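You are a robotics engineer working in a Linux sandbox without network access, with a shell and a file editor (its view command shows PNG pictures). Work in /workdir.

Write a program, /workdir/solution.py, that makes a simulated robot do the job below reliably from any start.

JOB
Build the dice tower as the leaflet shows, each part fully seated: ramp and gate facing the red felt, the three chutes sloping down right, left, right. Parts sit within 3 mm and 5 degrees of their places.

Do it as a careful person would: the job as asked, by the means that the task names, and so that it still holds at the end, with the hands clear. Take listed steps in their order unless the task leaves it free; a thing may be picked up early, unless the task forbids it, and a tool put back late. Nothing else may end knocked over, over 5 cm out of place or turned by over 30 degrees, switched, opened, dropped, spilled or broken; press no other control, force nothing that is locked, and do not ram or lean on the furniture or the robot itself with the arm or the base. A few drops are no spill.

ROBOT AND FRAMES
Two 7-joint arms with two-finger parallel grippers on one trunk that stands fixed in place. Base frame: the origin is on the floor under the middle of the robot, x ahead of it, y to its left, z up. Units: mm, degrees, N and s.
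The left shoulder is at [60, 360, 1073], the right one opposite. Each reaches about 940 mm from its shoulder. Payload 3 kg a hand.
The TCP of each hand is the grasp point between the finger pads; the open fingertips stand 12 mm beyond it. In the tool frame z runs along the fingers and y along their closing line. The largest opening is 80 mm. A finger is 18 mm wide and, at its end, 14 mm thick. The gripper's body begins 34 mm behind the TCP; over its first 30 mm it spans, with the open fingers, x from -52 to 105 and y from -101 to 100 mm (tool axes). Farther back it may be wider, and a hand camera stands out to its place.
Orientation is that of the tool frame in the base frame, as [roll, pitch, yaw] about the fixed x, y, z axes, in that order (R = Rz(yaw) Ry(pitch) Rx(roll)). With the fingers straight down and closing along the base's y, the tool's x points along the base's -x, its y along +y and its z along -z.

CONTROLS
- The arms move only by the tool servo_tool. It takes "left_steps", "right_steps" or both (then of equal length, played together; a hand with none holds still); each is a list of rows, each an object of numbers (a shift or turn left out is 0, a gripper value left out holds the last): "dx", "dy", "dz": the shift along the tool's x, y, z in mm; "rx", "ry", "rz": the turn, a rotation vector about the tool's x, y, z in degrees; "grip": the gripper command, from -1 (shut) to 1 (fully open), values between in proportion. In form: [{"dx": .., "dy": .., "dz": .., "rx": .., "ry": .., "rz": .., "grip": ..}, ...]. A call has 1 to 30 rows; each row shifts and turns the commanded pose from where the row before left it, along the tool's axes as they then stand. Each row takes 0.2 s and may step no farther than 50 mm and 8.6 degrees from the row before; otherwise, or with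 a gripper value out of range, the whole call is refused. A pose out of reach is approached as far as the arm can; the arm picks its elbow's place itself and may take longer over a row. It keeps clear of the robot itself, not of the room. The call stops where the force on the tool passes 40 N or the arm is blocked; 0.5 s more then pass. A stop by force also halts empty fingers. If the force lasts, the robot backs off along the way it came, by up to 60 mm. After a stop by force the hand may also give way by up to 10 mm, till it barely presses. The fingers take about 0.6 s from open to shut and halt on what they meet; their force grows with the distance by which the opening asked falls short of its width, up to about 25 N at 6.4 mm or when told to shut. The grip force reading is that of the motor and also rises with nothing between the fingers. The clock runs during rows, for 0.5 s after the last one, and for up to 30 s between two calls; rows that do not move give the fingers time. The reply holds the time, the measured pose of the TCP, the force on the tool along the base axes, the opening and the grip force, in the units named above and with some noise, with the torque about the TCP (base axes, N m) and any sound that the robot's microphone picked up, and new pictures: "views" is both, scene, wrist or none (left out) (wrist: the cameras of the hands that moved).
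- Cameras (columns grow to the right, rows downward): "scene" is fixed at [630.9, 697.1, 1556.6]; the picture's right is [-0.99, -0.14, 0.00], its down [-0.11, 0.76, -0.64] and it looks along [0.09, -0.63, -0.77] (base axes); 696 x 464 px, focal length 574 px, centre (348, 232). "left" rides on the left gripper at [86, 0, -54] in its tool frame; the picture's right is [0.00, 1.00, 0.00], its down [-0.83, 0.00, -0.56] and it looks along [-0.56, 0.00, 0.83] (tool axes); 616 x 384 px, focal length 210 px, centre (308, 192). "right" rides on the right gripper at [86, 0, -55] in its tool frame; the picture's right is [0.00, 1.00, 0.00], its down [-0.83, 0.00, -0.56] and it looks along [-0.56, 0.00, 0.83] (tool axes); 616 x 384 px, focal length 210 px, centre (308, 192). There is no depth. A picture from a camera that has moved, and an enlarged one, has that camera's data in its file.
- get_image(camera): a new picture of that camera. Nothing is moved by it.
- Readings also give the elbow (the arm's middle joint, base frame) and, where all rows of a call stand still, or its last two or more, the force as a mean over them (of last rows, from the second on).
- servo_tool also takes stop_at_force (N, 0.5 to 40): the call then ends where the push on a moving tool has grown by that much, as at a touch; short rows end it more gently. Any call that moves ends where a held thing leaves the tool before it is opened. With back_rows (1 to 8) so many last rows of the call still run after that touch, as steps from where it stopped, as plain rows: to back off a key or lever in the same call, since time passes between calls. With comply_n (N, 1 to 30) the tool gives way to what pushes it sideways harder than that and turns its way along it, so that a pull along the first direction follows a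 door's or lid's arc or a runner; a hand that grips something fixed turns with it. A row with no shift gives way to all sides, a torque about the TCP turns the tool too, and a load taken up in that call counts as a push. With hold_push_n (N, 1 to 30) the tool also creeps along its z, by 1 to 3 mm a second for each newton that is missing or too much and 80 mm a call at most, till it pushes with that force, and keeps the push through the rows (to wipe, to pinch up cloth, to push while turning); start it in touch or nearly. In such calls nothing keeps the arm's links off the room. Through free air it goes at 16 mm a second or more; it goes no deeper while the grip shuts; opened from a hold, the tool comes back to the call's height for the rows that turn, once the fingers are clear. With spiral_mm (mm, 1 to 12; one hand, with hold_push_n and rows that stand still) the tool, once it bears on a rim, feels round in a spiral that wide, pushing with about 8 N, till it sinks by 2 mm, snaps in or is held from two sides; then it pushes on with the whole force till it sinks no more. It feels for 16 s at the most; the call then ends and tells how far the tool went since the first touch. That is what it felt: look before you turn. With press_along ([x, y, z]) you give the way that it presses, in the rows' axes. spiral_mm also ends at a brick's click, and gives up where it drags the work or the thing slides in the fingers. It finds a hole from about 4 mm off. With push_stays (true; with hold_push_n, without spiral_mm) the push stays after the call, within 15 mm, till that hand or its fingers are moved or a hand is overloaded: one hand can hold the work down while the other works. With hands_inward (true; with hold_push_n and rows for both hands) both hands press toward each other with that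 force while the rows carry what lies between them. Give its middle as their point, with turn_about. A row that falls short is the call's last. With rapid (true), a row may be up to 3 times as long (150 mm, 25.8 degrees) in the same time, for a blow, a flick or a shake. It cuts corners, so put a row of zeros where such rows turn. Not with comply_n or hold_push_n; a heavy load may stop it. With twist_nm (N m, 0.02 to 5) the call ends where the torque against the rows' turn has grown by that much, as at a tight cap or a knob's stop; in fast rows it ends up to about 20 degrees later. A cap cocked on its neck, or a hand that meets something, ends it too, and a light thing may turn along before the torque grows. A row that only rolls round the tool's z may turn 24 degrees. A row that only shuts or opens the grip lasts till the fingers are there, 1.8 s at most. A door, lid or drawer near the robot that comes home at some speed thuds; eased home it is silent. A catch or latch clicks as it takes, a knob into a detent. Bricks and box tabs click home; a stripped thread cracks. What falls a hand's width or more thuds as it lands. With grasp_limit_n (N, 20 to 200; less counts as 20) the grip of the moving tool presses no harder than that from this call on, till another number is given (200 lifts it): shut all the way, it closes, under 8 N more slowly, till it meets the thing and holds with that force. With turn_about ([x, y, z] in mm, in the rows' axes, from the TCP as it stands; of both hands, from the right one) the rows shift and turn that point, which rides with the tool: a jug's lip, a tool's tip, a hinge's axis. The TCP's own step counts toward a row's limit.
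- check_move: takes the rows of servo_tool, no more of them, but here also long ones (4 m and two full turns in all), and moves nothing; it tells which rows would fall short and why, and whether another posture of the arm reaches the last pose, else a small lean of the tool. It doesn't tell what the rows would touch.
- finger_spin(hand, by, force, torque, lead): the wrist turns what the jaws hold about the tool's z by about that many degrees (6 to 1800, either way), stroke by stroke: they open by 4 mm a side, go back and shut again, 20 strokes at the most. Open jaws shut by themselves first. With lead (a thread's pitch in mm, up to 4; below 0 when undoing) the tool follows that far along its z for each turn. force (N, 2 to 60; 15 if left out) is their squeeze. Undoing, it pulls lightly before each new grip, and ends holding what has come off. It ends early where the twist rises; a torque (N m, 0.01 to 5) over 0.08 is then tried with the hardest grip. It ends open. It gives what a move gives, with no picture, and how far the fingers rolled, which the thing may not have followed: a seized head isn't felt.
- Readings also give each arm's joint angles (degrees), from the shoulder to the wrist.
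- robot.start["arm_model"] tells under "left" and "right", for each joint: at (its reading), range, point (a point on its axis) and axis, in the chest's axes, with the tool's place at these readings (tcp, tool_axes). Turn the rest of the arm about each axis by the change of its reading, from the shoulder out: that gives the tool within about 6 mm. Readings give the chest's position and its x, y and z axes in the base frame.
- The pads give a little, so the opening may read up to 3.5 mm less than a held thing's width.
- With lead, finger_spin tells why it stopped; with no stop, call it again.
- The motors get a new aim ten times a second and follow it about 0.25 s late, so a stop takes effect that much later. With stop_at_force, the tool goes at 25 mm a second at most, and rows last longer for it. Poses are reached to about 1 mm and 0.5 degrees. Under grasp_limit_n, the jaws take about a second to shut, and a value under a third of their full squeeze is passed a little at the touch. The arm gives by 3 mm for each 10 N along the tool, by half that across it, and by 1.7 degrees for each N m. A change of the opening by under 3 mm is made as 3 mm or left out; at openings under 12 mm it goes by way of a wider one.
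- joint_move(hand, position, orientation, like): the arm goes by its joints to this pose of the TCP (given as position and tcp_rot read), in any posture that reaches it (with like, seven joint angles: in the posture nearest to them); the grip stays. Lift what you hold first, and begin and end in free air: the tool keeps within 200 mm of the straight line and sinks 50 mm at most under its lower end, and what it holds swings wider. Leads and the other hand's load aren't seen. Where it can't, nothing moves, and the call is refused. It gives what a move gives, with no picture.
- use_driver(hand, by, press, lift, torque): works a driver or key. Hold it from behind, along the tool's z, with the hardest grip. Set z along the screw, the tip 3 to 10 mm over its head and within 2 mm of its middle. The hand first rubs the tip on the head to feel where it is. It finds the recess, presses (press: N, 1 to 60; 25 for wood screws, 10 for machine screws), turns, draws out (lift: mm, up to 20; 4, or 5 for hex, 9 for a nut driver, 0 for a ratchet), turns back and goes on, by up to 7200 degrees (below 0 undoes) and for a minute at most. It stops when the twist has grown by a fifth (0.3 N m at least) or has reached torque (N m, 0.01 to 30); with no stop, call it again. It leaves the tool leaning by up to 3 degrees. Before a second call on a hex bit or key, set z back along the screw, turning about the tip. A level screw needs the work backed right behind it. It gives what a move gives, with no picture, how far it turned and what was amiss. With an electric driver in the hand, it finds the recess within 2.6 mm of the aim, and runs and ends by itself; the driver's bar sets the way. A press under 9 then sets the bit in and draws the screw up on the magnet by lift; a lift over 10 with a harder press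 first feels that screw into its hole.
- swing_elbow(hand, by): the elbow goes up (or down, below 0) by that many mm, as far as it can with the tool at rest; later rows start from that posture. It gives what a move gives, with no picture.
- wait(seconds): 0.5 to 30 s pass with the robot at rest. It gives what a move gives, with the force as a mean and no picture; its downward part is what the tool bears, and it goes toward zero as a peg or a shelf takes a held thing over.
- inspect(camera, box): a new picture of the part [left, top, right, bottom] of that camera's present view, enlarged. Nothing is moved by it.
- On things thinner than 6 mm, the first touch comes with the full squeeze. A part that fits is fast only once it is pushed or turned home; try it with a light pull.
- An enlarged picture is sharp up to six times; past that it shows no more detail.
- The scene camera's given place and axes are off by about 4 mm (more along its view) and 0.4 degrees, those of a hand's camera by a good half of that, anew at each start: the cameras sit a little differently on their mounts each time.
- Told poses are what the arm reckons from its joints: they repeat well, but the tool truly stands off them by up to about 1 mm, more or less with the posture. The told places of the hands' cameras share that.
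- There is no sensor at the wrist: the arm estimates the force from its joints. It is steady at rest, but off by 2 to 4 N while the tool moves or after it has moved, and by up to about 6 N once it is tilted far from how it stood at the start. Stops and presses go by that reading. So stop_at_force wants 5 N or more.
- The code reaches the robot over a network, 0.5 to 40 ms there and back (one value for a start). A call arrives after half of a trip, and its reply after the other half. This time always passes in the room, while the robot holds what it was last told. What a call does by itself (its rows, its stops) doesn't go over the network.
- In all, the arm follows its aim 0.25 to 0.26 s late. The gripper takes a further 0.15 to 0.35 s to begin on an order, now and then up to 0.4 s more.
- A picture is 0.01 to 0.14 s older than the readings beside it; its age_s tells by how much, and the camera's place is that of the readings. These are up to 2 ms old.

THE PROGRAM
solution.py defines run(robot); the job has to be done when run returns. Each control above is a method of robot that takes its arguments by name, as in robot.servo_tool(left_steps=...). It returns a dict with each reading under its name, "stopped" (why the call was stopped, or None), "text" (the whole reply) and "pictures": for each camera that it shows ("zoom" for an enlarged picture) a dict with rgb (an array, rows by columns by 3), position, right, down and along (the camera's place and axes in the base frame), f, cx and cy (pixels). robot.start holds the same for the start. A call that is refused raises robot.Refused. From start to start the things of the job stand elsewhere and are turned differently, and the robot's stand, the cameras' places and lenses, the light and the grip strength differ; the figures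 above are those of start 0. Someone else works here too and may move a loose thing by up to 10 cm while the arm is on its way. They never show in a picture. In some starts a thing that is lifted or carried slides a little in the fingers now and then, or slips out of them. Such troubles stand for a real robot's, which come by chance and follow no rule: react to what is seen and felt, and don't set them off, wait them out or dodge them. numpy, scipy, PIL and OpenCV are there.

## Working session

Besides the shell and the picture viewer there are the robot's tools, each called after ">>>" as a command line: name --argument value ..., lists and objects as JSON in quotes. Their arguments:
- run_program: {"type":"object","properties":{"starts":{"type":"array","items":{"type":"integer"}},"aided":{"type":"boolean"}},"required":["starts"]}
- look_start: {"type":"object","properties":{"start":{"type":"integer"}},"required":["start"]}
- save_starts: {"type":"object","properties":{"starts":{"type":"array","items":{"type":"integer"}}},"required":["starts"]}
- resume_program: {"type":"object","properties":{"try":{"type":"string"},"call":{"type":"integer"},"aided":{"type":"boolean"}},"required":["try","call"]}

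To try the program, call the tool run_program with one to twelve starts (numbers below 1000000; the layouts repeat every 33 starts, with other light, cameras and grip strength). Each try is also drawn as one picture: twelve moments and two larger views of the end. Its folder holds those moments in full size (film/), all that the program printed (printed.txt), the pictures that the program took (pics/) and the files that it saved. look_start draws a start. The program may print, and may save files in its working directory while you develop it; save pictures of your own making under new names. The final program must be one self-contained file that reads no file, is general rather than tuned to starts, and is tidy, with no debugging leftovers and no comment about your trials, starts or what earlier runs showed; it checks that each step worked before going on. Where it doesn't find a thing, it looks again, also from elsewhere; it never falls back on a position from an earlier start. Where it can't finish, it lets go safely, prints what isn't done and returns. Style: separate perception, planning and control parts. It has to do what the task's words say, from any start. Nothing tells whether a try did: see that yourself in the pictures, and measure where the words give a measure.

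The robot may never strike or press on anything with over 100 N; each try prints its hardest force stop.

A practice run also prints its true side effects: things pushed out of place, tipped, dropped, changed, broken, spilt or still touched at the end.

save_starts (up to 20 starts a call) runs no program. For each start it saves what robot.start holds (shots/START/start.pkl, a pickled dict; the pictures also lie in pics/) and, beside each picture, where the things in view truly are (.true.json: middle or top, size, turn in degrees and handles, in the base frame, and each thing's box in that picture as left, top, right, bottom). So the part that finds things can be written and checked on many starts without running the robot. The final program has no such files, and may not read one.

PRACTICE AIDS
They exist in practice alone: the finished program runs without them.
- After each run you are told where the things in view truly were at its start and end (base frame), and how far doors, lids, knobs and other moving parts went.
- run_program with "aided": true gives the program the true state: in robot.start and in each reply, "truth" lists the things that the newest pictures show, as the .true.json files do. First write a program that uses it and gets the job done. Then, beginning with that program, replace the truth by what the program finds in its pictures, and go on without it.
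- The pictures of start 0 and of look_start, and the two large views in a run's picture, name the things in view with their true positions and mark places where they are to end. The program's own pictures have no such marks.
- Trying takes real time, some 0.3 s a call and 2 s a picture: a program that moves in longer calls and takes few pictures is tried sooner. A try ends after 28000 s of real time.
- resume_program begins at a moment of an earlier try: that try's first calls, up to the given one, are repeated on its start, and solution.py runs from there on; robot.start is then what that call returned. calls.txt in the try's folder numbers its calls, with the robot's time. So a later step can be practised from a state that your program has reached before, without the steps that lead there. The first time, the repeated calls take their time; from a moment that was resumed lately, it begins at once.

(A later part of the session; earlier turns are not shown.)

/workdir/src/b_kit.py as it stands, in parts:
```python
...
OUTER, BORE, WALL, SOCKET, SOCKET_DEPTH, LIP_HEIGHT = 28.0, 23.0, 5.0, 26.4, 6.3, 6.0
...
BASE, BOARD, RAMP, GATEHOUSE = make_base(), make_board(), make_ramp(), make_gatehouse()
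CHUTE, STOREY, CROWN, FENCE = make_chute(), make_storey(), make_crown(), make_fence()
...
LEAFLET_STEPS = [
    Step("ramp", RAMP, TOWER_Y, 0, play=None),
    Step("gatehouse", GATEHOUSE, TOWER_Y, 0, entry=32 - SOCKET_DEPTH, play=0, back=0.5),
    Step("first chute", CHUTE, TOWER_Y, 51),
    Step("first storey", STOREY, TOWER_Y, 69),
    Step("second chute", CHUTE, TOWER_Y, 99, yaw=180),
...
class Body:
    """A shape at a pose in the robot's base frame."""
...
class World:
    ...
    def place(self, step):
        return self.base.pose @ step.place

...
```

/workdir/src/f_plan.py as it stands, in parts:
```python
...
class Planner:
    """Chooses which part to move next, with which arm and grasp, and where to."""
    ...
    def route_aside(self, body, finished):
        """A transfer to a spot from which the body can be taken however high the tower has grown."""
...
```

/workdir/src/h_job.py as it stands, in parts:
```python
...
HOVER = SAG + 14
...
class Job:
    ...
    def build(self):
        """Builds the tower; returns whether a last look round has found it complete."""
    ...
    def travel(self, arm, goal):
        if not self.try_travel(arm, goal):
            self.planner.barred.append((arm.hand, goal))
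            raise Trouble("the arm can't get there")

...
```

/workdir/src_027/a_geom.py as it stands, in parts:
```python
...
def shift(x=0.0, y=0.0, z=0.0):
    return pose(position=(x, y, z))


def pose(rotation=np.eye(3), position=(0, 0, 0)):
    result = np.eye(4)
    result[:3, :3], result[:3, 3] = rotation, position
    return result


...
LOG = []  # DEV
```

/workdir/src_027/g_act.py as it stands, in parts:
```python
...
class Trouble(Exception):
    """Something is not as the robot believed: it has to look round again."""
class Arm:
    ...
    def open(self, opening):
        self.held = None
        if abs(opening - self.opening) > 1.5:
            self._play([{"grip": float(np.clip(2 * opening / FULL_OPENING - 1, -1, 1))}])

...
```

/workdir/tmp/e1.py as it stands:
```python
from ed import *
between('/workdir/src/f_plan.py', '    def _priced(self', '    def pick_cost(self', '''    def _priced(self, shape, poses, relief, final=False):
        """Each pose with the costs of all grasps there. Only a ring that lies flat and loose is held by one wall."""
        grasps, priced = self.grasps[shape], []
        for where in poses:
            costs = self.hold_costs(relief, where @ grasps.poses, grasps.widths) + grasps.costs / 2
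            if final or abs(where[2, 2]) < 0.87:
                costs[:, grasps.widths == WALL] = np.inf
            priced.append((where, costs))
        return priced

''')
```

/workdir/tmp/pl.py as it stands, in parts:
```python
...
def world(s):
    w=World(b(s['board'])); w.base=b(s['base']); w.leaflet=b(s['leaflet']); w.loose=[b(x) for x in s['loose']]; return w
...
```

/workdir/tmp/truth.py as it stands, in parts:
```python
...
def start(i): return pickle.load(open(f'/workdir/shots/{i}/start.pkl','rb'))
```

```bash
cd /workdir; cat src/c_see.py src/d_find.py src/e_arm.py
```

```text
from b_kit import *
#--


# ======================================================================================
# Perception: pictures
# ======================================================================================

MAT_CHROMA, ROOM_CHROMA = np.array([-0.38, -0.16]), np.array([0.03, -0.06])  # in neutral light


def soft(value, width):
    """Near 1 where the value is above zero, near 0 below."""
    return 0.5 + 0.5 * np.tanh(value / width)


class Camera:
    """What has been learnt of a camera: the error of its told place and its colour cast."""

    def __init__(self):
        self.mount = np.eye(4)
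        self.cast = np.zeros(2)
        self.table = ROOM_CHROMA


class Picture:
    """A picture, its camera's pose and the robot's hand in it."""

    def __init__(self, data, camera, tool=None, opening=0.0):
        right = unit(np.asarray(data["right"], float))
        along = unit(data["along"] - right * (right @ data["along"]))
        position = data["position"] if tool is None else apply(tool, LENS[:3, 3])
        self.told = pose(np.c_[right, np.cross(along, right), along], position)
        self.camera, self.tool = camera, tool
        self.focal, self.centre = float(data["f"]), np.array([data["cx"], data["cy"]]) - 0.5
        self.rgb = np.asarray(data["rgb"], np.uint8)
        self.size = np.array(self.rgb.shape[1::-1])
        self.tone = cv2.GaussianBlur(np.sqrt(np.float32(self.rgb) + 8) / 6, (0, 0), 0.6)
        self.hand = None
        if tool is not None:
            blocks = hand_boxes(opening)[:2 * len(FINGER) + 1]
            padded = [block + np.sign(block - block.mean(0)) * [1.5, 0.5, 1.5] for block in blocks]
            self.hand = Body(Blocks(padded), tool)
        self._colours = {}

    @property
    def pose(self):
        return self.told @ self.camera.mount

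    @property
    def origin(self):
        return self.pose[:3, 3]

    def project(self, points):
        local = apply(inverse(self.pose), points)
        return local[..., :2] / np.maximum(local[..., 2:], 1e-3) * self.focal + self.centre

    def rays(self, pixels):
        flat = (np.asarray(pixels) - self.centre) / self.focal
        return unit(np.concatenate([flat, np.ones_like(flat[..., :1])], -1)) @ self.pose[:3, :3].T

    def contains(self, pixels):
        return np.all((pixels > 2) & (pixels < self.size - 3), axis=-1)

    def sees(self, points, others):
        """Which points are in the picture, and hidden neither by those bodies nor by the hand."""
        seen = self.contains(self.project(points))
        for other in list(others) + [self.hand] * (self.hand is not None):
            if seen.any():
                seen[seen] = ~other.hides(self.origin, points[seen])
        return seen

    def outline(self, bodies):
        """Mask of the pixels that the bodies cover."""
        mask = np.zeros(self.size[::-1], np.uint8)
        for body in bodies:
            for block in body.shape.blocks:
                pixels = self.project(apply(body.pose, block)).clip(-20000, 20000)
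                cv2.fillConvexPoly(mask, cv2.convexHull(pixels.round().astype(np.int32)), 1)
        return mask > 0

    def chroma(self):
        """log(red / green) and log(blue / green) of each pixel."""
        logs = np.log(cv2.GaussianBlur(np.float32(self.rgb), (0, 0), 0.8) + 12)
        return logs[..., 0] - logs[..., 1], logs[..., 2] - logs[..., 1]

    def colour(self, name):
        """For each pixel, from 0 to 1, how well it suits that colour."""
        key = (*self.camera.cast, *self.camera.table)
        if key not in self._colours:
            red, blue = self.chroma()
            rgb, cast, table = map(np.float32, (self.rgb, self.camera.cast, self.camera.table))
            off_table = np.hypot(red - table[0], blue - table[1])
            red, blue = red - cast[0], blue - cast[1]
            glaring = soft(rgb[..., 0] - 205, 10) * soft(-0.205 - blue, 0.025)
            maps = {"orange": np.maximum(soft(red - 0.2, 0.08) * soft(-0.16 - blue, 0.05), glaring),
                    "purple": soft(blue - 0.13, 0.04) * soft(red + 0.25, 0.05),
                    "red": soft(red - 0.22, 0.06) * soft(0.15 - np.abs(blue), 0.04),
                    "green": soft(-0.23 - red, 0.05) * soft(-0.06 - blue, 0.03),
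                    "grey": soft(0.22 - np.abs(red + 0.01), 0.05) * soft(0.2 - np.abs(blue + 0.06), 0.04),
                    "table": soft(0.035 - off_table, 0.012),
                    "pale": soft(rgb.min(2) - 105, 25) * soft(red + 0.1, 0.05)}
            self._colours = {key: {name: np.uint8(255 * value + 0.5) for name, value in maps.items()}}
        return self._colours[key][name] * np.float32(1 / 255)

    def unblocked(self):
        """1 for the pixels that the robot's own hand leaves free, else 0."""
        return 1 - self.outline([self.hand] if self.hand else []).astype(np.float32)


def sample(image, pixels):
    """The image's values at an array (rows, columns, 2) of pixel positions."""
    return cv2.remap(image, np.ascontiguousarray(pixels, np.float32), None, cv2.INTER_LINEAR,
                     borderMode=cv2.BORDER_REPLICATE)


# ======================================================================================
# Perception: fitting a shape's edges to those in pictures
# ======================================================================================

class EdgeMatch:
    """A body's visible edge points in one picture, each with the picture's edges near it.

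    offsets (mm across the edge) and strengths (0 to 1) hold a few candidates for each point.
    """

    CANDIDATES = 5

    def __init__(self, body, picture, others, reach):
        self.picture = picture
        points, tangents = apply(body.pose, body.shape.edges), body.shape.tangents @ body.pose[:3, :3].T
        seen = picture.sees(points, besides(others, body))
        for other in besides(others, body):
            if other.middle[2] > body.middle[2] and np.linalg.norm(other.middle - body.middle) < 55:
                seen &= other.shape.outside(apply(inverse(other.pose), points + UP)) > 0.8
        self.points = points[:0]
        if seen.any():
            self._keep_visible(body, points[seen], tangents[seen])
        if len(self.points):
            self._find_edges(body.shape, reach)

    def _keep_visible(self, body, points, tangents):
        """Looks just past each point on both sides: an edge shows where the two looks differ."""
        origin = self.picture.origin
        across = unit(np.cross(tangents, points - origin))
        hits = [body.cast(origin, unit(points + side * 0.15 * across - origin)) for side in (-1, 1)]
        depth = np.minimum([hit[0] for hit in hits], 1e5)
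        normals = np.array([hit[1] for hit in hits])
        paint = np.where(depth < 1e5, np.array(body.shape.paint)[[hit[2] for hit in hits]], "")
        bent = (normals[0] * normals[1]).sum(1) < 0.97
        keep = depth.min(0) > np.linalg.norm(points - origin, axis=1) - 1.0
        keep &= (paint[0] != paint[1]) | ((paint[0] != "") & (bent | (np.abs(depth[0] - depth[1]) > 2)))
        self.points, self.across, self.tangents = points[keep], across[keep], tangents[keep]
        self.paint = paint[:, keep]
        lighter = np.diff(normals[:, keep, 2], axis=0)[0]
        same = self.paint[0] == self.paint[1]
        self.lighter = np.where(same & (np.abs(lighter) > 0.5), np.sign(lighter), 0)
        self.upward = normals[:, keep, 2] > 0.5
        length = np.linalg.norm(np.cross(self.tangents, unit(self.points - origin)), axis=1)
        self.weights = length * np.where(same & (self.lighter == 0), 0.35, 1.0)

    def _find_edges(self, shape, reach):
        picture = self.picture
        pixels = picture.project(self.points)
        along = picture.project(self.points + self.tangents) - pixels
        normal = unit(along)[:, ::-1] * [1, -1]
        scale = ((picture.project(self.points + self.across) - pixels) * normal).sum(1)
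        normal *= np.sign(scale)[:, None]
        self.pixel = 1 / np.abs(scale)
        half = int(reach / np.median(self.pixel)) + 5
        steps = np.arange(-half, half + 1.0)
        line = pixels[:, None] + normal[:, None] * steps[:, None]
        tone = np.mean([sample(picture.tone, line + slide * along[:, None]) for slide in (-0.8, -0.4, 0, 0.4, 0.8)], 0)
        change = tone[:, 2:] - tone[:, :-2]
        contrast = np.linalg.norm(change, axis=2)
        strength = contrast ** 2 / (contrast ** 2 + 0.07 ** 2)
        strength *= np.where(change.sum(2) * self.lighter[:, None] < 0, 0.25, 1)
        pale = np.pad(sample(picture.colour("pale"), line), ((0, 0), (1, 1)), mode="edge")
        for colour in set(shape.paint):
            suits = np.pad(sample(picture.colour(colour), line), ((0, 0), (1, 1)), mode="edge")
            for side, beside in ((0, np.s_[:, :-4]), (1, np.s_[:, 4:])):
                own = (self.paint[side] == colour)[:, None]
                foreign = (self.paint[1 - side] == colour)[:, None] & ~own
                shining = np.maximum(suits[beside], 0.8 * pale[beside] * self.upward[side][:, None])
                strength *= np.where(own, 0.15 + 0.85 * shining, np.where(foreign, 1 - 0.4 * suits[beside], 1))
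        before, here, after = contrast[:, :-2], contrast[:, 1:-1], contrast[:, 2:]
        offsets = steps[2:-2] + 0.5 * (before - after) / np.minimum(before - 2 * here + after, -1e-6)
        strength = strength[:, 1:-1] * ((here > before) & (here >= after))
        nearness = 1 - 0.5 * np.abs(steps[2:-2]) / half
        best = np.argsort(-strength * nearness, axis=1)[:, :self.CANDIDATES]
        self.offsets = np.take_along_axis(offsets, best, 1).clip(-half, half) * self.pixel[:, None]
        self.strengths = np.take_along_axis(strength, best, 1)

    def slopes(self, pivot):
        """How each point's offset grows with a twist of the body about the pivot."""
        return np.c_[self.across, np.cross(self.points - pivot, self.across)]


def match_edges(bodies, pictures, others, reach):
    others = besides(others, *bodies) + list(bodies)
    matches = [EdgeMatch(body, picture, others, reach) for picture in pictures for body in bodies]
    return [match for match in matches if len(match.points)]


def stacked(matches, name):
    return np.concatenate([getattr(match, name) for match in matches])


def agreement(residuals, strengths, widths):
    return strengths * np.exp(-0.5 * (residuals / widths[:, None]) ** 2)


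def solve_offsets(matches, slopes, prior, pull, spread, tries):
    """The change of parameters that lays the most edge points on picture edges.

    Robust least squares with a shrinking catch width, from several first guesses at once.
    prior is the information matrix of the parameters and pull their expected change.
    """
    every = slice(None, None, len(slopes) // 900 + 1 if tries > 1 else 1)
    offsets, strengths, weights, pixel = (stacked(matches, name)[every].astype(np.float32)
                                          for name in ("offsets", "strengths", "weights", "pixel"))
    slopes = slopes[every]
    finest = np.maximum(0.8 * pixel, 0.2)
    worth = 0.1 * weights
    scatter = np.linalg.inv(slopes.T @ slopes / len(slopes) / spread ** 2 * 3 + prior)
    guesses = np.random.default_rng(0).standard_normal((tries, len(pull))) @ np.linalg.cholesky(scatter).T
    guesses[0] = 0
    products = (slopes[:, :, None] * slopes[:, None, :]).reshape(len(slopes), -1)
    for width in np.geomspace(0.6 * spread, 0.2 * spread, 9):
        widths = np.maximum(finest, width)
        residuals = offsets - (guesses @ slopes.T).astype(np.float32)[..., None]
        likeness = agreement(residuals, strengths, widths)
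        best = likeness.argmax(2)[..., None]
        trust = np.take_along_axis(likeness, best, 2)[..., 0] * worth / widths ** 2
        errors = np.take_along_axis(residuals, best, 2)[..., 0]
        normal = (trust @ products).reshape(tries, len(pull), -1) + prior
        guesses += np.linalg.solve(normal, ((trust * errors) @ slopes + (pull - guesses) @ prior)[..., None])[..., 0]
    likeness = agreement(offsets - (guesses @ slopes.T)[..., None], strengths, widths).max(2)
    merit = likeness @ worth - 0.5 * np.einsum("ki,ij,kj->k", guesses - pull, prior, guesses - pull)
    return guesses[merit.argmax()]


def doubt(shifts, turns, axes=np.eye(3)):
    """Information matrix of a pose known to within these mm and degrees along the given axes."""
    both = np.kron(np.eye(2), axes)
    return both @ np.diag(1 / np.r_[np.broadcast_to(shifts, 3), np.radians(np.broadcast_to(turns, 3))] ** 2) @ both.T


MOUNT_DOUBT = doubt((2.5, 2.5, 5), 0.4)


def move_together(bodies, where):
    """Moves the bodies as one, so that the first comes to that pose."""
    change = where @ inverse(bodies[0].pose)
    for body in bodies:
        body.pose = change @ body.pose


def fit(bodies, pictures, others=(), prior=doubt(8, 10), spreads=(4, 1.5, 0.6), cameras=()):
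    """Moves the bodies as one till their edges lie on those in the pictures.

    The mounts of the given cameras are corrected along with them. Returns how well they match.
    """
    expected = bodies[0].pose
    priors = block_diag(prior, *[MOUNT_DOUBT] * len(cameras))
    for spread in spreads:
        matches = match_edges(bodies, pictures, others, 2 * spread)
        if not matches:
            return 0.0
        slopes = np.vstack([np.hstack([match.slopes(bodies[0].pose[:3, 3])] + [
            -match.slopes(match.picture.origin) @ np.kron(np.eye(2), match.picture.told[:3, :3])
            * (match.picture.camera is camera) for camera in cameras]) for match in matches])
        pull = np.concatenate([twist_between(bodies[0].pose, expected)]
                              + [twist_between(camera.mount, np.eye(4)) for camera in cameras])
        change = solve_offsets(matches, slopes, priors, pull, spread, 24 if spread > 1 else 1).reshape(-1, 6)
        move_together(bodies, nudged(bodies[0].pose, change[0]))
        for camera, twist in zip(cameras, change[1:]):
            camera.mount = nudged(camera.mount, twist)
    return match_score(bodies, pictures, others)[0]


def match_score(bodies, pictures, others=(), slack=0.35):
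    """The share of the bodies' visible edges that the pictures bear out, and how many those are."""
    matches = match_edges(bodies, pictures, others, 2 * slack)
    if not matches:
        return 0.0, 0.0
    widths, weights = np.maximum(0.8 * stacked(matches, "pixel"), slack), stacked(matches, "weights")
    likeness = agreement(stacked(matches, "offsets"), stacked(matches, "strengths"), widths).max(1)
    return float(likeness @ weights / weights.sum()), float(weights.sum())
from c_see import *
#--


# ======================================================================================
# Perception: telling look-alike poses apart
# ======================================================================================

def cover_score(body, pictures, others):
    """How well the pixels that the body covers agree with those of its colour round it."""
< truncated lines 300-512 >
...len(zs)), np.float32)
        views = np.zeros(shares.shape[1:], np.float32)
        inner = np.s_[1:-1]  # the outermost cells stay empty: they stand for all that lies beyond
        for picture in pictures:
            votes, telling = self._votes(picture), self._telling(picture, world.tower)
            for level in range(len(zs))[inner]:
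                pixels = picture.project(layer(xs[inner], ys[inner], zs[level]))
                weights = sample(telling, pixels) * picture.contains(pixels)
                shares[:, inner, inner, level] += np.moveaxis(sample(votes, pixels), 2, 0) * weights
                views[inner, inner, level] += weights
        shares /= np.maximum(views, 3)
        self.cells = dict(zip(self.KINDS, shares.clip(0, 1, out=shares)))

    @staticmethod
    def _telling(picture, known):
        """1 for the pixels that show neither the hand nor one of the known bodies."""
        telling = picture.unblocked()
        for body in known:
            telling *= 1 - picture.outline([body]) * np.max([picture.colour(name) for name in set(body.shape.paint)], 0)
        return telling

    def _votes(self, picture):
        empty = np.maximum(picture.colour("green"), picture.colour("table"))
        votes = [1.3 * picture.colour(name) * (1 - empty) - 0.3 - 2.5 * empty for name in self.KINDS[:3]]
        contrast = sum(cv2.Sobel(picture.tone, -1, *way) ** 2 for way in ((1, 0), (0, 1))).sum(2)
        edge = cv2.dilate(contrast / (contrast + 0.2) * picture.colour("grey"), np.ones((3, 3)))
        return np.dstack(votes + [1.6 * edge - 0.6])

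    def at(self, kind, points):
        cells = self.cells[kind]
        index = ((points - self.low) / self.CELL + 0.5).astype(int).clip(0, np.array(cells.shape) - 1)
        return cells[index[..., 0], index[..., 1], index[..., 2]]

    def spots(self, shape):
        """Where, seen from above, something like the shape stands."""
        depth = ndimage.gaussian_filter(self.cells[shape.colour].sum(2).clip(0, 8) * self.CELL, 16 / self.CELL)
        if shape.colour != "grey":
            return self.low[:2] + self.CELL * np.argwhere((depth == ndimage.maximum_filter(depth, 11)) & (depth > 2))
        edges = ndimage.gaussian_filter(self.cells["edge"][:, :, 10:].max(2), 16 / self.CELL)
        likely = ((depth > 2) | (edges > 0.3))[::2, ::2]
        places, suits = self.low[:2] + 2 * self.CELL * np.argwhere(likely), np.zeros(likely.shape)
        rotations = [turn("z", yaw)[:3, :3] for yaw in range(0, 90, 15)]
        suits[likely] = np.concatenate([np.max([self.weigh(shape, rotation, some)[0] for rotation in rotations], 0)
                                        for some in np.array_split(places, len(places) // 200 + 1)])
        return self.low[:2] + 2 * self.CELL * np.argwhere((suits == ndimage.maximum_filter(suits, 9)) & (suits > 0.2))

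    def weigh(self, shape, rotations, places):
        """Sets the shape down with its middle over each place. Returns how well it suits, and its middles."""
        def placed(points):
            return (points - shape.middle) @ np.swapaxes(rotations, -1, -2) + middles[..., None, :]

        middles = np.concatenate([places, np.zeros_like(places[..., :1])], -1)
        middles[..., 2] = -self.relief.headroom(placed(shape.feet))
        core, halo = placed(shape.core), placed(shape.halo)
        suits = self.at(shape.colour, core).mean(-1) - self.at(shape.colour, halo).mean(-1)
        if shape.colour == "grey":
            edges = placed(shape.edges[::len(shape.edges) // 150])
            upper = edges[..., 2] > middles[..., 2:]
            rims = (self.at("edge", edges) * upper).sum(-1) / upper.sum(-1) - self.at("edge", halo).mean(-1)
            suits = 0.6 * (suits + rims)
        return suits, middles

    def climb(self, shape, spot, rest):
        """A few poses near that spot and that way up which suit the evidence, each with its merit."""
        random = np.random.default_rng(0)
        rotations = np.array([(turn("z", yaw) @ rest)[:3, :3] for yaw in range(0, 360, 30)])
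        places, level = np.tile(spot, (len(rotations), 1)), self.level + apply(rest, shape.middle)[2]
        for step, spread in enumerate(np.geomspace(9, 1, 14)):
            scatter = random.normal(0, spread, (len(places), 20, 5)) * (np.arange(20) > 0)[:, None]
            scatter[..., 2:4] *= random.random((len(places), 20, 1)) < 0.4
            turns = Rotation.from_rotvec(scatter[..., 2:].reshape(-1, 3), degrees=True).as_matrix()
            tried = turns.reshape(-1, 20, 3, 3) @ rotations[:, None]
            suits, middles = self.weigh(shape, tried, places[:, None] + scatter[..., :2])
            merit = suits - 0.2 * np.tanh((middles[..., 2] - level).clip(0) / 8)
            rows = np.argsort(-merit.max(1))[:max(14 - 2 * step, 5)]
            best = rows, merit.argmax(1)[rows]
            rotations, middles, merit = tried[best], middles[best], merit[best]
            places = middles[:, :2]
        return [(value, pose(rotation, middle - rotation @ shape.middle))
                for value, rotation, middle in zip(merit, rotations, middles)]

    def guesses(self, shape, spot):
        """The likeliest poses of the shape near that spot; an upright one is given the lead."""
        found = [(merit + 0.1 * (rest[2, 2] > 0.9), where) for rest in shape.rests()
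                 for merit, where in self.climb(shape, spot, rest)]
        found.sort(key=lambda guess: -guess[0])
        by_the_base = self.relief.headroom(np.array([[*spot, self.level + 1]]), (20, 0.0)) < 0  # it may lie askew there
        least, poses = max(0.25 if by_the_base or shape.colour != "grey" else 0.35, found[0][0] - 0.22), []
        for merit, where in found:
            if merit > least and not any(same_outside(shape, where, other) for other in poses):
                poses.append(where)
        return poses[:6]


def same_outside(shape, first, second):
    """Whether the shape fills about the same space at both poses, the same way up."""
    corners = apply(inverse(first) @ second, shape.corners)
    return first[:3, 2] @ second[:3, 2] > 0.95 and shape.hull.outside(corners).max() < 6


def overlap(first, second):
    return (first.shape.hull.outside(apply(inverse(first.pose) @ second.pose, second.shape.core)) < 0).mean()


CANDS = []  # DEV
def find_loose_parts(wanted, pictures, world, margin, hints=()):
    """Bodies for as many of the wanted shapes as the pictures show. hints: bodies worth trying."""
    board = world.board
    spaces = [(board.middle, np.abs(board.pose[:2, :3]) @ BOARD_SIZE / 2 + margin, board.top + 90)]
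    spaces += [(body.middle, 85, world.height + 70) for body in world.built[1:2]]
    guesses = []
    for space in spaces:
        evidence = Evidence(pictures, world, *space)
        guesses += [Body(shape, where) for shape in dict.fromkeys(wanted)
                    for spot in evidence.spots(shape) for where in evidence.guesses(shape, spot)]
    candidates = []
    for body in guesses + list(hints):
        fit([body], pictures, world.tower, doubt(5, 8), (3.5, 1.5))
        candidates.append((take_likeliest(body, pictures, world.tower) + 0.02 * body.pose[2, 2], body))
    found, missing = [], list(wanted)
    CANDS[:] = candidates  # DEV
    for score, body in sorted(candidates, key=lambda candidate: -candidate[0]):
        if score > 0.42 and body.shape in missing and all(overlap(other, body) < 0.15 for other in found):
            missing.remove(body.shape)
            found.append(body)
    for body in found:
        body.support = 0.0
        fit([body], pictures, world.tower + found, doubt(2, 4), (1.5, 0.8))
        take_likeliest(body, pictures, world.tower + found)
        log(" found", body.shape.name, body, body.support)
    return found


def find_in_hand(body, picture, others):
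    """Fits a held part to the picture: it may have slid or swung between the pads. Returns whether it shows."""
    tool, believed = picture.tool, body.pose
    pads, down = tool @ shift(z=PAD_MIDDLE), tool[:3, 3] - drawn_out(tool, 1)[:3, 3]
    prior = doubt((5, 1.5, 5), (0.6, 9, 0.6), tool[:3, :3])
    poses, scores = [], []
    for swing, slide in [(0, 0)] + list(itertools.product((0, -14, 14, -28, 28, -45, 45), (0, 7, 14, 21))):
        body.pose = pads @ turn("y", swing) @ inverse(pads) @ shift(*slide * down) @ believed
        fit([body], [picture], others, prior, (4, 2, 1, 0.4) if poses else (3, 1, 0.4))
        poses.append(body.pose)
        scores.append((*match_score([body], [picture], others, 0.5), cover_score(body, [picture], others)))
        if scores[0][0] > 0.6 and np.all(np.less(gap(poses[0], believed), 2.5)):
            break
    shares, counts, covers = np.transpose(scores)
    unmoved = np.arange(len(poses)) == 0
    best = np.argmax(1.5 * (shares - 0.3) * counts / max(counts.mean(), 1) + covers + 0.1 * unmoved)
    body.pose = poses[best] if shares[best] > 0.42 else believed
    log("  in hand", shares[best], covers[best], len(poses), twist_between(inverse(tool) @ believed, inverse(tool) @ poses[best]) * [1, 1, 1, 57.3, 57.3, 57.3])
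    return shares[best] > 0.42


def find_tower_again(world, picture):
    """Fits the base and what stands on it, as one, to a close picture. Returns whether they show."""
    tower, believed = world.tower, levelled(world.tower[0].pose)
    move_together(tower, believed)
    fit(tower, [picture], world.loose, doubt((3, 3, 1), (0.2, 0.2, 2)), (3.5, 1.2, 0.5, 0.4))
    shows = match_score(tower, [picture], world.loose, 0.7)[0] > 0.36
    log("  tower", match_score(tower, [picture], world.loose, 0.7)[0], twist_between(believed, tower[0].pose) * [1, 1, 1, 57.3, 57.3, 57.3])
    if not shows:
        move_together(tower, believed)
    return shows
from d_find import *
#--


# ======================================================================================
# Planning: what an arm can reach
# ======================================================================================

HANDS, FULL_OPENING = ("left", "right"), 80.0
FINGERS_DOWN = pose(np.diag([-1.0, 1.0, -1.0]))
UPPER_ARM, FOREARM, WRIST_ASIDE, WRIST_BACK = 326.6, 392.8, 88.0, 207.0
WRIST_BULGE = 80.0  # how far the wrist's housing stands out along its axis, toward the other arm
UNDER_LINK = 58 * np.array([turn("z", yaw)[:3, :3] @ (np.sin(slant), 0, -np.cos(slant))
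                            for slant, apart in ((0, 360), (0.5, 60), (1.1, 36)) for yaw in range(0, 360, apart)])


def tool_pose(position, yaw=0.0, pitch=0.0):
    """Fingers down with the camera looking along yaw; a pitch below 0 points them that way too."""
    return shift(*position) @ turn("z", yaw) @ turn("y", pitch) @ FINGERS_DOWN


def swing_and_spin(tool):
    """The tool's lean from straight down, as a rotation vector, and its yaw without that lean."""
    axis = np.cross(-UP, tool[:3, 2])
    swing = unit(axis) * np.arctan2(np.linalg.norm(axis), -tool[2, 2])
    upright = Rotation.from_rotvec(-swing).as_matrix() @ tool[:3, :3] @ FINGERS_DOWN[:3, :3]
    return swing, yaw_of(upright)


def dot(first, second):
    return (first * second).sum(-1, keepdims=True)


class Posture:
    """How an arm stands, elbow up, with its tool at a pose or at each of several."""

    def __init__(self, shoulder, side, tool):
        fingers = tool[..., :3, 2]
        self.knuckle = tool[..., :3, 3] - WRIST_BACK * fingers
        forearm = unit(unit(self.knuckle - shoulder) - 0.5 * UP)
        for _ in range(4):
            outward = unit(forearm - fingers * dot(forearm, fingers))
            self.wrist = self.knuckle - WRIST_ASIDE * outward
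            stretch = np.linalg.norm(self.wrist - shoulder, axis=-1, keepdims=True)
            line = (self.wrist - shoulder) / stretch
            above = unit(UP - line * line[..., 2:])
            dip = np.arccos(np.minimum((FOREARM ** 2 + stretch ** 2 - UPPER_ARM ** 2) / (2 * FOREARM * stretch), 1))
            self.elbow = self.wrist - FOREARM * (np.cos(dip) * line - np.sin(dip) * above)
            forearm = np.cos(dip + 0.21) * line - np.sin(dip + 0.21) * above
        self.stretch, self.inward = stretch[..., 0], side * np.cross(fingers, outward)
        self.bend = np.degrees(np.arccos(dot(forearm, fingers)[..., 0].clip(-1, 1)))
        roll = np.arctan2(-dot(outward, tool[..., :3, 1]), -dot(outward, tool[..., :3, 0]))[..., 0]
        self.roll = wrap(side * np.degrees(roll) + 45)
        self.flipped = dot(outward, unit(self.knuckle - shoulder))[..., 0] < 0.1

    @property
    def strain(self):
        """0 in an easy posture, 1 at the limits of the arm's length or of a wrist joint."""
        return np.max([2.0 * self.flipped, (self.stretch - 660) / 48, (np.abs(self.roll) - 120) / 30,
                       (40 - self.bend) / 20, (self.bend - 115) / 30], axis=0)

    def underside(self):
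        """Points under the wrist's links."""
        centres = [self.knuckle] + [self.wrist + up * unit(self.elbow - self.wrist) + share * WRIST_BULGE * self.inward
                                    for up, share in ((0, 0), (0, 0.6), (0, 1.1), (70, 0), (70, 1))]
        return np.concatenate([centre[..., None, :] + UNDER_LINK for centre in centres], -2)


def swept(first, last, spin):
    """Closely spaced poses from first to last, with the tool spinning by so many degrees on the way."""
    (swing0, spin0), (swing1, _) = swing_and_spin(first), swing_and_spin(last)
    turning = np.hypot(spin, np.degrees(np.linalg.norm(swing1 - swing0)))
    shares = np.linspace(0, 1, int(max(gap(first, last)[0] / 8, turning / 3)) + 2)
    return np.array([pose(Rotation.from_rotvec(swing0 + share * (swing1 - swing0)).as_matrix(),
                          first[:3, 3] + share * (last[:3, 3] - first[:3, 3]))
                     @ turn("z", spin0 + share * spin) @ FINGERS_DOWN for share in shares])


class Reach:
    """What one arm can reach."""

    def __init__(self, start, hand):
        chest = pose(np.array(start["chest axes"]).T, start["chest position"])
        self.shoulder = apply(chest, start["arm_model"][hand]["point"][0])
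        self.side = 1 if hand == "left" else -1

    def posture(self, tool):
        return Posture(self.shoulder, self.side, tool)

    def spins(self, first, last):
        """The two ways to spin the tool from one pose to another; first that which seems to suit the wrist."""
        short = wrap(swing_and_spin(last)[1] - swing_and_spin(first)[1])
        rolled = self.side * (self.posture(last).roll - self.posture(first).roll)
        return sorted((short, short - np.copysign(360, short)), key=lambda spin: abs(spin - rolled))

    def viewpoint(self, lens, yaw, pitch):
        """Tool pose that puts the camera there, or as near to it as the arm goes with ease."""
        tool = tool_pose(lens, yaw, pitch) @ shift(*-LENS[:3, 3])
        back = unit((self.shoulder - lens) * [1, 1, 0])
        while self.posture(tool).stretch > 685:
            tool = shift(*5 * back) @ tool
        return tool
```

```bash
cd /workdir/tmp; sed -i "s#'/workdir/src/f_plan.py'#'f_plan.py'#" e1.py; python e1.py; cp ../src/z_fault.py ../src/z_fault_old.py; cat > ../src/z_fault.py <<'EOF'
#--


_run2 = run
_MODE = "wall"
def run(robot):
    if "truth" in robot.start:
        rng = np.random.default_rng(round(robot.start["left_position"][0] * 10))
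        LOG.append(f"FAULT {_MODE}")
        if _MODE == "wall":
            nxt, todo = Planner.next_transfer, {GATEHOUSE, CHUTE, STOREY, CROWN}
            def forced(self):
                choice = nxt(self)
                if choice and choice[0].shape in todo and abs(choice[0].pose[2, 2]) > 0.95:
                    body = choice[0]; todo.discard(body.shape)
                    g = self.grasps[body.shape]; keep = g.costs
                    g.costs = np.where(g.widths == WALL, 0, np.inf)
                    finished = [Body(s.shape, self.world.place(s)) for s in LEAFLET_STEPS[len(self.world.built):]]
                    t = self.route_aside(body, finished); g.costs = keep
                    LOG.append(f"FORCED {body.shape.name} {t is not None}")
                    if t: return body, t
                return choice
            Planner.next_transfer = forced
        if _MODE == "drop":
            seat = Job.seat
            labels = set(rng.choice(["first storey", "second chute", "second storey", "third chute", "crown"], 2, replace=False))
            def faulty(self, arm, step, target):
                if step.label in labels:
                    labels.discard(step.label)
                    off = self.world.base.pose[:3, :3] @ [rng.uniform(-15, 15), rng.uniform(-95, -62), 0]
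                    LOG.append(f"DROP {step.label} {off}")
                    self.travel(arm, shift(*off[:2], step.entry + HOVER) @ target @ arm.grasp)
                    arm.open(80); self.robot.wait(seconds=1.5)
                    raise Trouble("injected drop")
                seat(self, arm, step, target)
            Job.seat = faulty
    _run2(robot)
EOF
cat > mkf.sh <<'EOF'
cd /workdir/src; python3 ../tmp/build.py a_geom.py b_kit.py c_see.py d_find.py e_arm.py f_plan.py g_act.py h_job.py z_dev.py z_fault.py; cd ..; python3 -c "import solution" && wc -l solution.py
EOF
bash mkf.sh; ls ../runs | tail -5
```

```text
2119 solution.py
027_start154
027_start155
027_start156
028_start150
028_start151
```

>>> run_program --starts '[111,116]' --aided true

```text
start 111: the program ran to its end; ended at 606 s after 376 calls; force stops 0; side effects: none; picture: runs/029_start111/film.png
truly, at the start (base frame, mm): dice tower base middle [719.0, 66.0, 760.0], turned -86.0 degrees; dice ramp middle [584.0, 200.0, 765.0], turned 169.0 degrees; gatehouse middle [879.0, -122.0, 777.0], turned 93.0 degrees; dice chute middle [696.0, 154.0, 761.0], turned 3.0 degrees; tower storey middle [732.0, 289.0, 767.0], turned 103.0 degrees; dice chute middle [748.0, -161.0, 761.0], turned -48.0 degrees; tower storey middle [829.0, 303.0, 767.0], turned 26.0 degrees; dice chute middle [648.0, -125.0, 761.0], turned -14.0 degrees; tower crown middle [729.0, -48.0, 762.0], turned -81.0 degrees; dice fence middle [575.0, 323.0, 763.0], turned -73.0 degrees; dice tower work board middle [722.0, 67.0, 744.0], turned -86.0 degrees
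truly, at the end (base frame, mm): dice tower base middle [718.0, 67.0, 760.0], turned -87.0 degrees; dice ramp middle [765.0, 69.0, 770.0], turned -87.0 degrees; gatehouse middle [765.0, 70.0, 782.0], turned -87.0 degrees; dice chute middle [765.0, 70.0, 817.0], turned -87.0 degrees; tower storey middle [766.0, 70.0, 841.0], turned -177.0 degrees; dice chute middle [765.0, 69.0, 913.0], turned -86.0 degrees; tower storey middle [765.0, 69.0, 889.0], turned -177.0 degrees; dice chute middle [765.0, 70.0, 865.0], turned 93.0 degrees; tower crown middle [765.0, 69.0, 932.0], turned -177.0 degrees; dice fence middle [645.0, 62.0, 768.0], turned -87.0 degrees
Looking again: the fingers didn't get hold of the crown

start 116: the program ran to its end; ended at 666 s after 434 calls; force stops 0; side effects: none; picture: runs/029_start116/film.png
truly, at the start (base frame, mm): dice tower base middle [718.0, 62.0, 760.0], turned -91.0 degrees; dice ramp middle [577.0, 269.0, 765.0], turned -85.0 degrees; gatehouse middle [669.0, -50.0, 777.0], turned 70.0 degrees; dice chute middle [727.0, 223.0, 761.0], turned -108.0 degrees; tower storey middle [820.0, 170.0, 767.0], turned -84.0 degrees; dice chute middle [733.0, -150.0, 761.0], turned -8.0 degrees; tower storey middle [728.0, 311.0, 767.0], turned -6.0 degrees; dice chute middle [571.0, -13.0, 761.0], turned 25.0 degrees; tower crown middle [848.0, -150.0, 762.0], turned -8.0 degrees; dice fence middle [584.0, 58.0, 763.0], turned -29.0 degrees; dice tower work board middle [721.0, 62.0, 744.0], turned -91.0 degrees
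truly, at the end (base frame, mm): dice tower base middle [719.0, 62.0, 760.0], turned -91.0 degrees; dice ramp middle [766.0, 62.0, 770.0], turned -91.0 degrees; gatehouse middle [766.0, 61.0, 782.0], turned -91.0 degrees; dice chute middle [766.0, 61.0, 817.0], turned -91.0 degrees; tower storey middle [766.0, 61.0, 889.0], turned -90.0 degrees; dice chute middle [765.0, 60.0, 913.0], turned -90.0 degrees; tower storey middle [765.0, 61.0, 841.0], turned 179.0 degrees; dice chute middle [765.0, 61.0, 865.0], turned 89.0 degrees; tower crown middle [765.0, 60.0, 932.0], turned 180.0 degrees; dice fence middle [646.0, 63.0, 768.0], turned -91.0 degrees
Looking again: a part slipped out of the fingers
Looking again: the storey has been moved
Looking again: a part slipped out of the fingers
```

```bash
cd /workdir/runs; for r in 029_start111 029_start116; do echo == $r; grep -n -A 16 "^FORCED" $r/log.txt | grep -v "#" | cut -c1-170; done | head -150
```

```text
== 029_start111
133:FORCED gatehouse True
135-   elbow [2.0 60.0 30.0 72.0 -39.0 50.0 -136.0] [15.0 56.0 10.0 73.0 -17.0 44.0 -145.0] 
138-   move l 28 [-0.7 0.5 0.1 0.0 -0.1 0.1]  [1.8 0.2 -1.9] 64.4 [-3 -31 -8 147 -5 64 -8]
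139-GATEHOUSE gatehouse [878.9 -121.3 776.0 y93.2 l0.7] right aside [-25.5 1.2 48.29] lean 20 20 yaw -177 90
144-   move r 27 [-0.81 1.24 -0.56 0.22 0.35 0.11]  [1.7 -1.5 -0.9] 80.0 [4 68 20 53 -29 43 -156]
--
249:FORCED chute True
250-FIRST CHUTE chute [695.9 154.8 760.7 y2.9 l0.9] left aside [25.5 0.0 18.5] lean 1 0 yaw -87 -90
255-   move l 16 [0.02 0.57 -0.5 -0.06 -0.22 -0.16]  [-0.9 -0.5 -1.2] 75.6 [6 45 12 93 -13 42 -62]
261-  part 0.78 [-0.01 0.58 -0.37 0.15 0.77 0.4]
262-  ways chute [0.0 -0.15 -0.21 -0.14] [0.0 -2.34 -3.46 -2.32]
264-   move l 12 [0.17 0.14 -0.37 0.02 0.33 0.05]  [0.0 -0.8 -0.1] 15.2 [7 50 12 90 -14 41 -62]
--
336:FORCED storey True
337-FIRST STOREY storey [829.0 304.1 765.9 y116.4 l1.5] left aside [0.0 25.5 27.5] lean 2 0 yaw -64 0
342-   move l 11 [0.01 -0.3 -0.8 -0.16 -0.19 -0.17]  [1.3 -0.6 -1.4] 76.4 [-1 56 8 71 -7 55 -56]
348-  part 0.61 [-0.02 -0.32 0.79 1.02 -0.87 -0.52]
350-   move l 12 [-0.45 -0.09 -0.39 -0.03 0.36 -0.15]  [2.0 -0.7 0.2] 14.8 [0 60 7 70 -8 52 -56]
352-   shut 4.4 30.4 
--
559:FORCED crown True
560-CROWN crown [728.7 -47.4 761.1 y98.6 l0.2] right aside [0.0 25.5 20.5] lean 0 0 yaw 99 120
565-   move r 22 [0.58 -0.12 0.16 -0.26 -0.17 -0.15]  [2.6 -1.0 -2.2] 76.4 [24 48 2 86 -3 46 -71]
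571-  part 0.89 [0.03 0.03 0.55 0.09 0.27 0.05]
572-  ways crown [0.0 -0.3] [0.0 -5.07]
574-   move r 12 [0.24 0.49 0.17 0.12 -0.17 0.3]  [-0.2 0.4 -0.2] 15.0 [24 53 2 84 -3 43 -72]
== 029_start116
151:FORCED gatehouse True
152-GATEHOUSE gatehouse [669.9 -50.2 777.9 y69.9 l0.1] left aside [-25.5 0.0 48.5] lean 0 0 yaw -20 -90
157-   move l 26 [1.19 -0.18 0.24 0.14 -0.03 0.36]  [1.7 1.3 -0.4] 65.3 [59 57 -33 74 32 58 1]
163-  part 0.72 [-0.5 0.36 -0.73 -0.23 -0.06 -0.07]
164-  ways gatehouse [0.0 -0.04 -0.05 -0.03] [0.0 -0.67 -0.74 -0.5]
166-   move l 12 [-0.44 -0.68 0.04 -0.1 0.2 -0.07]  [0.4 0.5 0.9] 14.7 [59 61 -33 74 35 55 -1]
--
238:FORCED chute True
239-FIRST CHUTE chute [571.3 -13.7 760.6 y24.6 l0.8] left aside [25.5 0.0 18.5] lean 1 0 yaw -65 -30
244-   move l 9 [-0.37 -0.53 -0.24 0.15 -0.03 -0.18]  [1.4 0.1 -0.6] 75.6 [62 43 -29 104 29 40 -49]
250-  part 0.78 [-0.66 0.39 0.32 -0.16 0.58 -0.03]
251-  ways chute [0.0 -0.17 -0.22 -0.15] [0.0 -2.63 -3.54 -2.36]
253-   move l 12 [0.29 -0.59 0.47 0.11 0.06 0.44]  [0.6 -0.4 0.3] 15.3 [59 47 -26 102 31 38 -50]
--
376:FORCED storey True
377-FIRST STOREY storey [820.8 169.8 766.7 y96.5 l0.9] left aside [0.0 25.5 27.5] lean 1 0 yaw -84 -90
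382-   move l 9 [0.12 0.14 1.12 0.2 0.02 0.03]  [1.3 0.2 0.3] 76.4 [8 58 10 66 -10 57 -65]
388-  part 0.76 [0.22 0.84 0.23 0.44 -0.78 -0.29]
390-   move l 12 [0.28 -0.44 -0.86 0.05 0.03 -0.17]  [0.4 0.4 0.0] 14.9 [8 62 10 66 -11 53 -65]
392-   shut 4.4 39.0 
--
669:FORCED crown True
670-CROWN crown [848.4 -150.2 763.1 y82.2 l0.4] right aside [-25.5 0.61 20.45] lean 10 10 yaw -8 180
675-   move r 15 [1.54 0.37 0.07 0.24 -0.09 0.07]  [0.6 1.1 0.7] 76.2 [19 64 -8 60 5 47 20]
681-  part 0.87 [0.34 0.15 -0.93 -0.21 0.24 -0.19]
682-  ways crown [0.0 -0.33] [0.0 -5.27]
684-   move r 12 [-0.5 0.17 -0.42 -0.03 -0.17 0.26]  [0.8 1.0 0.9] 14.7 [19 68 -8 57 5 45 21]
```

```bash
cd /workdir/runs; for r in 029_start111 029_start116; do echo == $r; grep -v "^    #" $r/log.txt | grep -A 22 "^FORCED" | grep -E "FORCED|aside|final|shut|in hand|part|TROUBLE|SOUND|--" | cut -c1-150; done; grep -v "^    #" 029_start111/log.txt | grep -B4 -A3 TROUBLE | cut -c1-200;  grep -v "^    #" 029_start116/log.txt | grep -B4 -A1 TROUBLE | cut -c1-200
```

```text
== 029_start111
FORCED gatehouse True
GATEHOUSE gatehouse [878.9 -121.3 776.0 y93.2 l0.7] right aside [-25.5 1.2 48.29] lean 20 20 yaw -177 90
  part 0.73 [-0.18 -0.85 1.32 -0.56 -0.65 -0.3]
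   shut 4.6 30.1 
  in hand 0.77 0.89 1 [0.27 -0.51 -0.28 0.32 0.02 0.04]
  in hand 0.85 0.87 1 [-0.44 0.13 -0.12 0.17 -0.12 0.03]
  part 0.84 [-0.02 -0.08 0.01 -0.01 0.1 -0.1]
GATEHOUSE gatehouse [617.6 -28.5 777.3 y-0.2 l0.2] left final [0.0 -0.61 45.45] lean 10 10 yaw -90 -176
  part 0.77 [0.31 0.83 -0.11 0.22 -0.22 0.08]
--
FORCED chute True
FIRST CHUTE chute [695.9 154.8 760.7 y2.9 l0.9] left aside [25.5 0.0 18.5] lean 1 0 yaw -87 -90
  part 0.78 [-0.01 0.58 -0.37 0.15 0.77 0.4]
   shut 4.4 29.8 
  in hand 0.61 0.99 1 [0.0 -0.13 -0.54 0.54 -0.09 -0.28]
  in hand 0.68 0.97 1 [-0.13 0.05 -0.14 0.43 -0.07 -0.11]
  part 0.79 [-0.49 0.07 -0.34 0.16 -0.27 -0.14]
FIRST CHUTE chute [608.8 -28.3 760.2 y-0.4 l0.3] left final [0.0 0.0 16.5] lean 0 0 yaw 0 -87
  part 0.69 [-0.51 -0.92 0.52 0.11 0.35 -0.22]
   shut 55.6 29.7 
--
FORCED storey True
FIRST STOREY storey [829.0 304.1 765.9 y116.4 l1.5] left aside [0.0 25.5 27.5] lean 2 0 yaw -64 0
  part 0.61 [-0.02 -0.32 0.79 1.02 -0.87 -0.52]
   shut 4.4 30.4 
  in hand 0.67 0.94 1 [0.05 -0.43 0.16 -0.25 0.07 0.11]
  in hand 0.68 0.97 1 [0.18 0.05 -0.35 -0.08 -0.12 0.14]
  part 0.68 [0.08 -0.01 0.16 0.18 0.12 0.05]
FIRST STOREY storey [731.9 289.7 766.2 y-167.2 l1.1] left final [0.0 0.0 21.5] lean 1 0 yaw -77 3
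  part 0.75 [-0.12 0.35 0.27 1.12 -0.53 -0.16]
   shut 55.6 29.6 
  in hand 0.72 0.96 1 [-0.1 -0.33 0.22 -0.02 0.2 -0.05]
  in hand 0.72 0.73 1 [-0.15 0.06 -0.09 -0.12 -0.03 0.03]
--
FORCED crown True
CROWN crown [728.7 -47.4 761.1 y98.6 l0.2] right aside [0.0 25.5 20.5] lean 0 0 yaw 99 120
  part 0.89 [0.03 0.03 0.55 0.09 0.27 0.05]
   shut 0.0 23.4 
TROUBLE the fingers didn't get hold of the crown
== 029_start116
FORCED gatehouse True
GATEHOUSE gatehouse [669.9 -50.2 777.9 y69.9 l0.1] left aside [-25.5 0.0 48.5] lean 0 0 yaw -20 -90
  part 0.72 [-0.5 0.36 -0.73 -0.23 -0.06 -0.07]
   shut 4.4 38.9 
  in hand 0.69 0.74 1 [0.24 -0.59 -0.15 -0.3 0.05 0.05]
  in hand 0.82 0.92 1 [0.14 0.32 -0.09 -0.23 0.0 0.06]
  part 0.79 [0.28 -0.26 -0.38 -0.13 -0.15 0.05]
GATEHOUSE gatehouse [609.7 -154.8 777.0 y0.2 l0.1] left final [-0.61 0.0 45.45] lean 10 10 yaw 0 -91
  part 0.78 [0.04 0.02 0.41 0.09 -0.02 -0.04]
   shut 55.6 39.0 
--
FORCED chute True
FIRST CHUTE chute [571.3 -13.7 760.6 y24.6 l0.8] left aside [25.5 0.0 18.5] lean 1 0 yaw -65 -30
  part 0.78 [-0.66 0.39 0.32 -0.16 0.58 -0.03]
   shut 4.2 39.4 
  in hand 0.72 0.96 1 [-0.08 0.23 -0.05 0.28 -0.11 -0.24]
TROUBLE a part slipped out of the fingers
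--
FORCED storey True
FIRST STOREY storey [820.8 169.8 766.7 y96.5 l0.9] left aside [0.0 25.5 27.5] lean 1 0 yaw -84 -90
  part 0.76 [0.22 0.84 0.23 0.44 -0.78 -0.29]
   shut 4.4 39.0 
  in hand 0.67 0.82 1 [0.07 0.52 -0.28 -0.27 0.13 0.16]
  in hand 0.82 0.6 1 [0.0 0.07 -0.03 -0.28 -0.01 0.12]
  part 0.8 [0.26 -0.11 0.08 -0.09 -0.01 0.09]
FIRST STOREY storey [729.1 310.2 765.8 y173.5 l1.3] left final [0.0 -0.61 21.45] lean 9 10 yaw -97 179
TROUBLE the storey has been moved
--
FORCED crown True
CROWN crown [848.4 -150.2 763.1 y82.2 l0.4] right aside [-25.5 0.61 20.45] lean 10 10 yaw -8 180
  part 0.87 [0.34 0.15 -0.93 -0.21 0.24 -0.19]
   shut 4.6 38.6 
  in hand 0.83 0.92 1 [0.57 0.28 -0.23 0.04 0.13 -0.17]
TROUBLE a part slipped out of the fingers
  ways crown [0.0 -0.3] [0.0 -5.07]
   move r 12 [0.24 0.49 0.17 0.12 -0.17 0.3]  [-0.2 0.4 -0.2] 15.0 [24 53 2 84 -3 43 -72]
   shut 0.0 23.4 
   move r 9 [-0.21 -0.63 -0.26 0.0 0.0 0.0]  [0.5 -1.1 -2.9] 15.0 [23 49 3 85 -3 47 -72]
TROUBLE the fingers didn't get hold of the crown
   move r 10 [-0.5 -0.9 0.66 -0.0 -0.0 -0.0]  [0.2 -0.4 -1.2] 15.0 [24 34 3 82 -2 65 -72]
   move r 17 [-0.75 0.48 -0.84 0.1 0.0 0.09]  [0.5 -0.4 -3.9] 80.0 [32 21 -10 100 7 67 19]
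   move r 18 [0.61 -0.17 -0.13 0.3 -0.19 -0.05]  [1.4 -1.8 -0.8] 80.0 [25 29 -4 96 -14 60 -61]
   shut 4.2 39.4 
   move l 8 [0.0 0.6 -0.2 -0.04 0.09 -0.0]  [-0.3 -0.3 -0.9] 4.2 [60 43 -28 103 29 40 -49]
  in hand 0.72 0.96 1 [-0.08 0.23 -0.05 0.28 -0.11 -0.24]
   move l 13 [-3.6 21.4 31.07 -0.44 0.01 -6.41] stopped in row 8 (left hand): the held thing left the tool; the commanded pose is now the  [0.6 0.7 0.2] 0.0 [64 52 -32 84 31 53 -13]
TROUBLE a part slipped out of the fingers
   move l 6 [0.3 0.3 0.08 -0.0 -0.0 0.0]  [1.4 0.4 -0.9] 0.0 [65 47 -33 85 28 57 -12]
--
  part 0.8 [0.26 -0.11 0.08 -0.09 -0.01 0.09]
FIRST STOREY storey [729.1 310.2 765.8 y173.5 l1.3] left final [0.0 -0.61 21.45] lean 9 10 yaw -97 179
   move l 14 [-0.81 -0.02 -0.14 -0.01 -0.11 0.08]  [0.2 1.0 0.3] 15.3 [-1 41 7 98 -20 43 -77]
  missing? storey 200 0.12999999523162842
TROUBLE the storey has been moved
   move l 6 [0.1 0.3 -0.34 0.1 -0.01 0.0]  [0.3 0.6 0.0] 75.8 [-1 37 8 99 -19 46 -78]
--
   shut 4.6 38.6 
   move r 8 [0.6 -0.3 -0.1 0.0 0.0 0.0]  [0.8 0.2 0.5] 4.4 [19 64 -9 60 4 47 21]
  in hand 0.83 0.92 1 [0.57 0.28 -0.23 0.04 0.13 -0.17]
   move r 54 [51.63 -12.95 25.84 -5.94 -4.35 -39.73] stopped in row 17 (right hand): the held thing left the tool; the commanded pose is now th [1.5 -0.7 -0.1] 0.0 [1 39 22 101 -17 48 -109]
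TROUBLE a part slipped out of the fingers
   move r 8 [-0.2 0.0 -0.25 0.0 -0.0 0.0]  [2.1 1.2 -0.7] 0.0 [-2 28 27 100 -11 62 -112]
```

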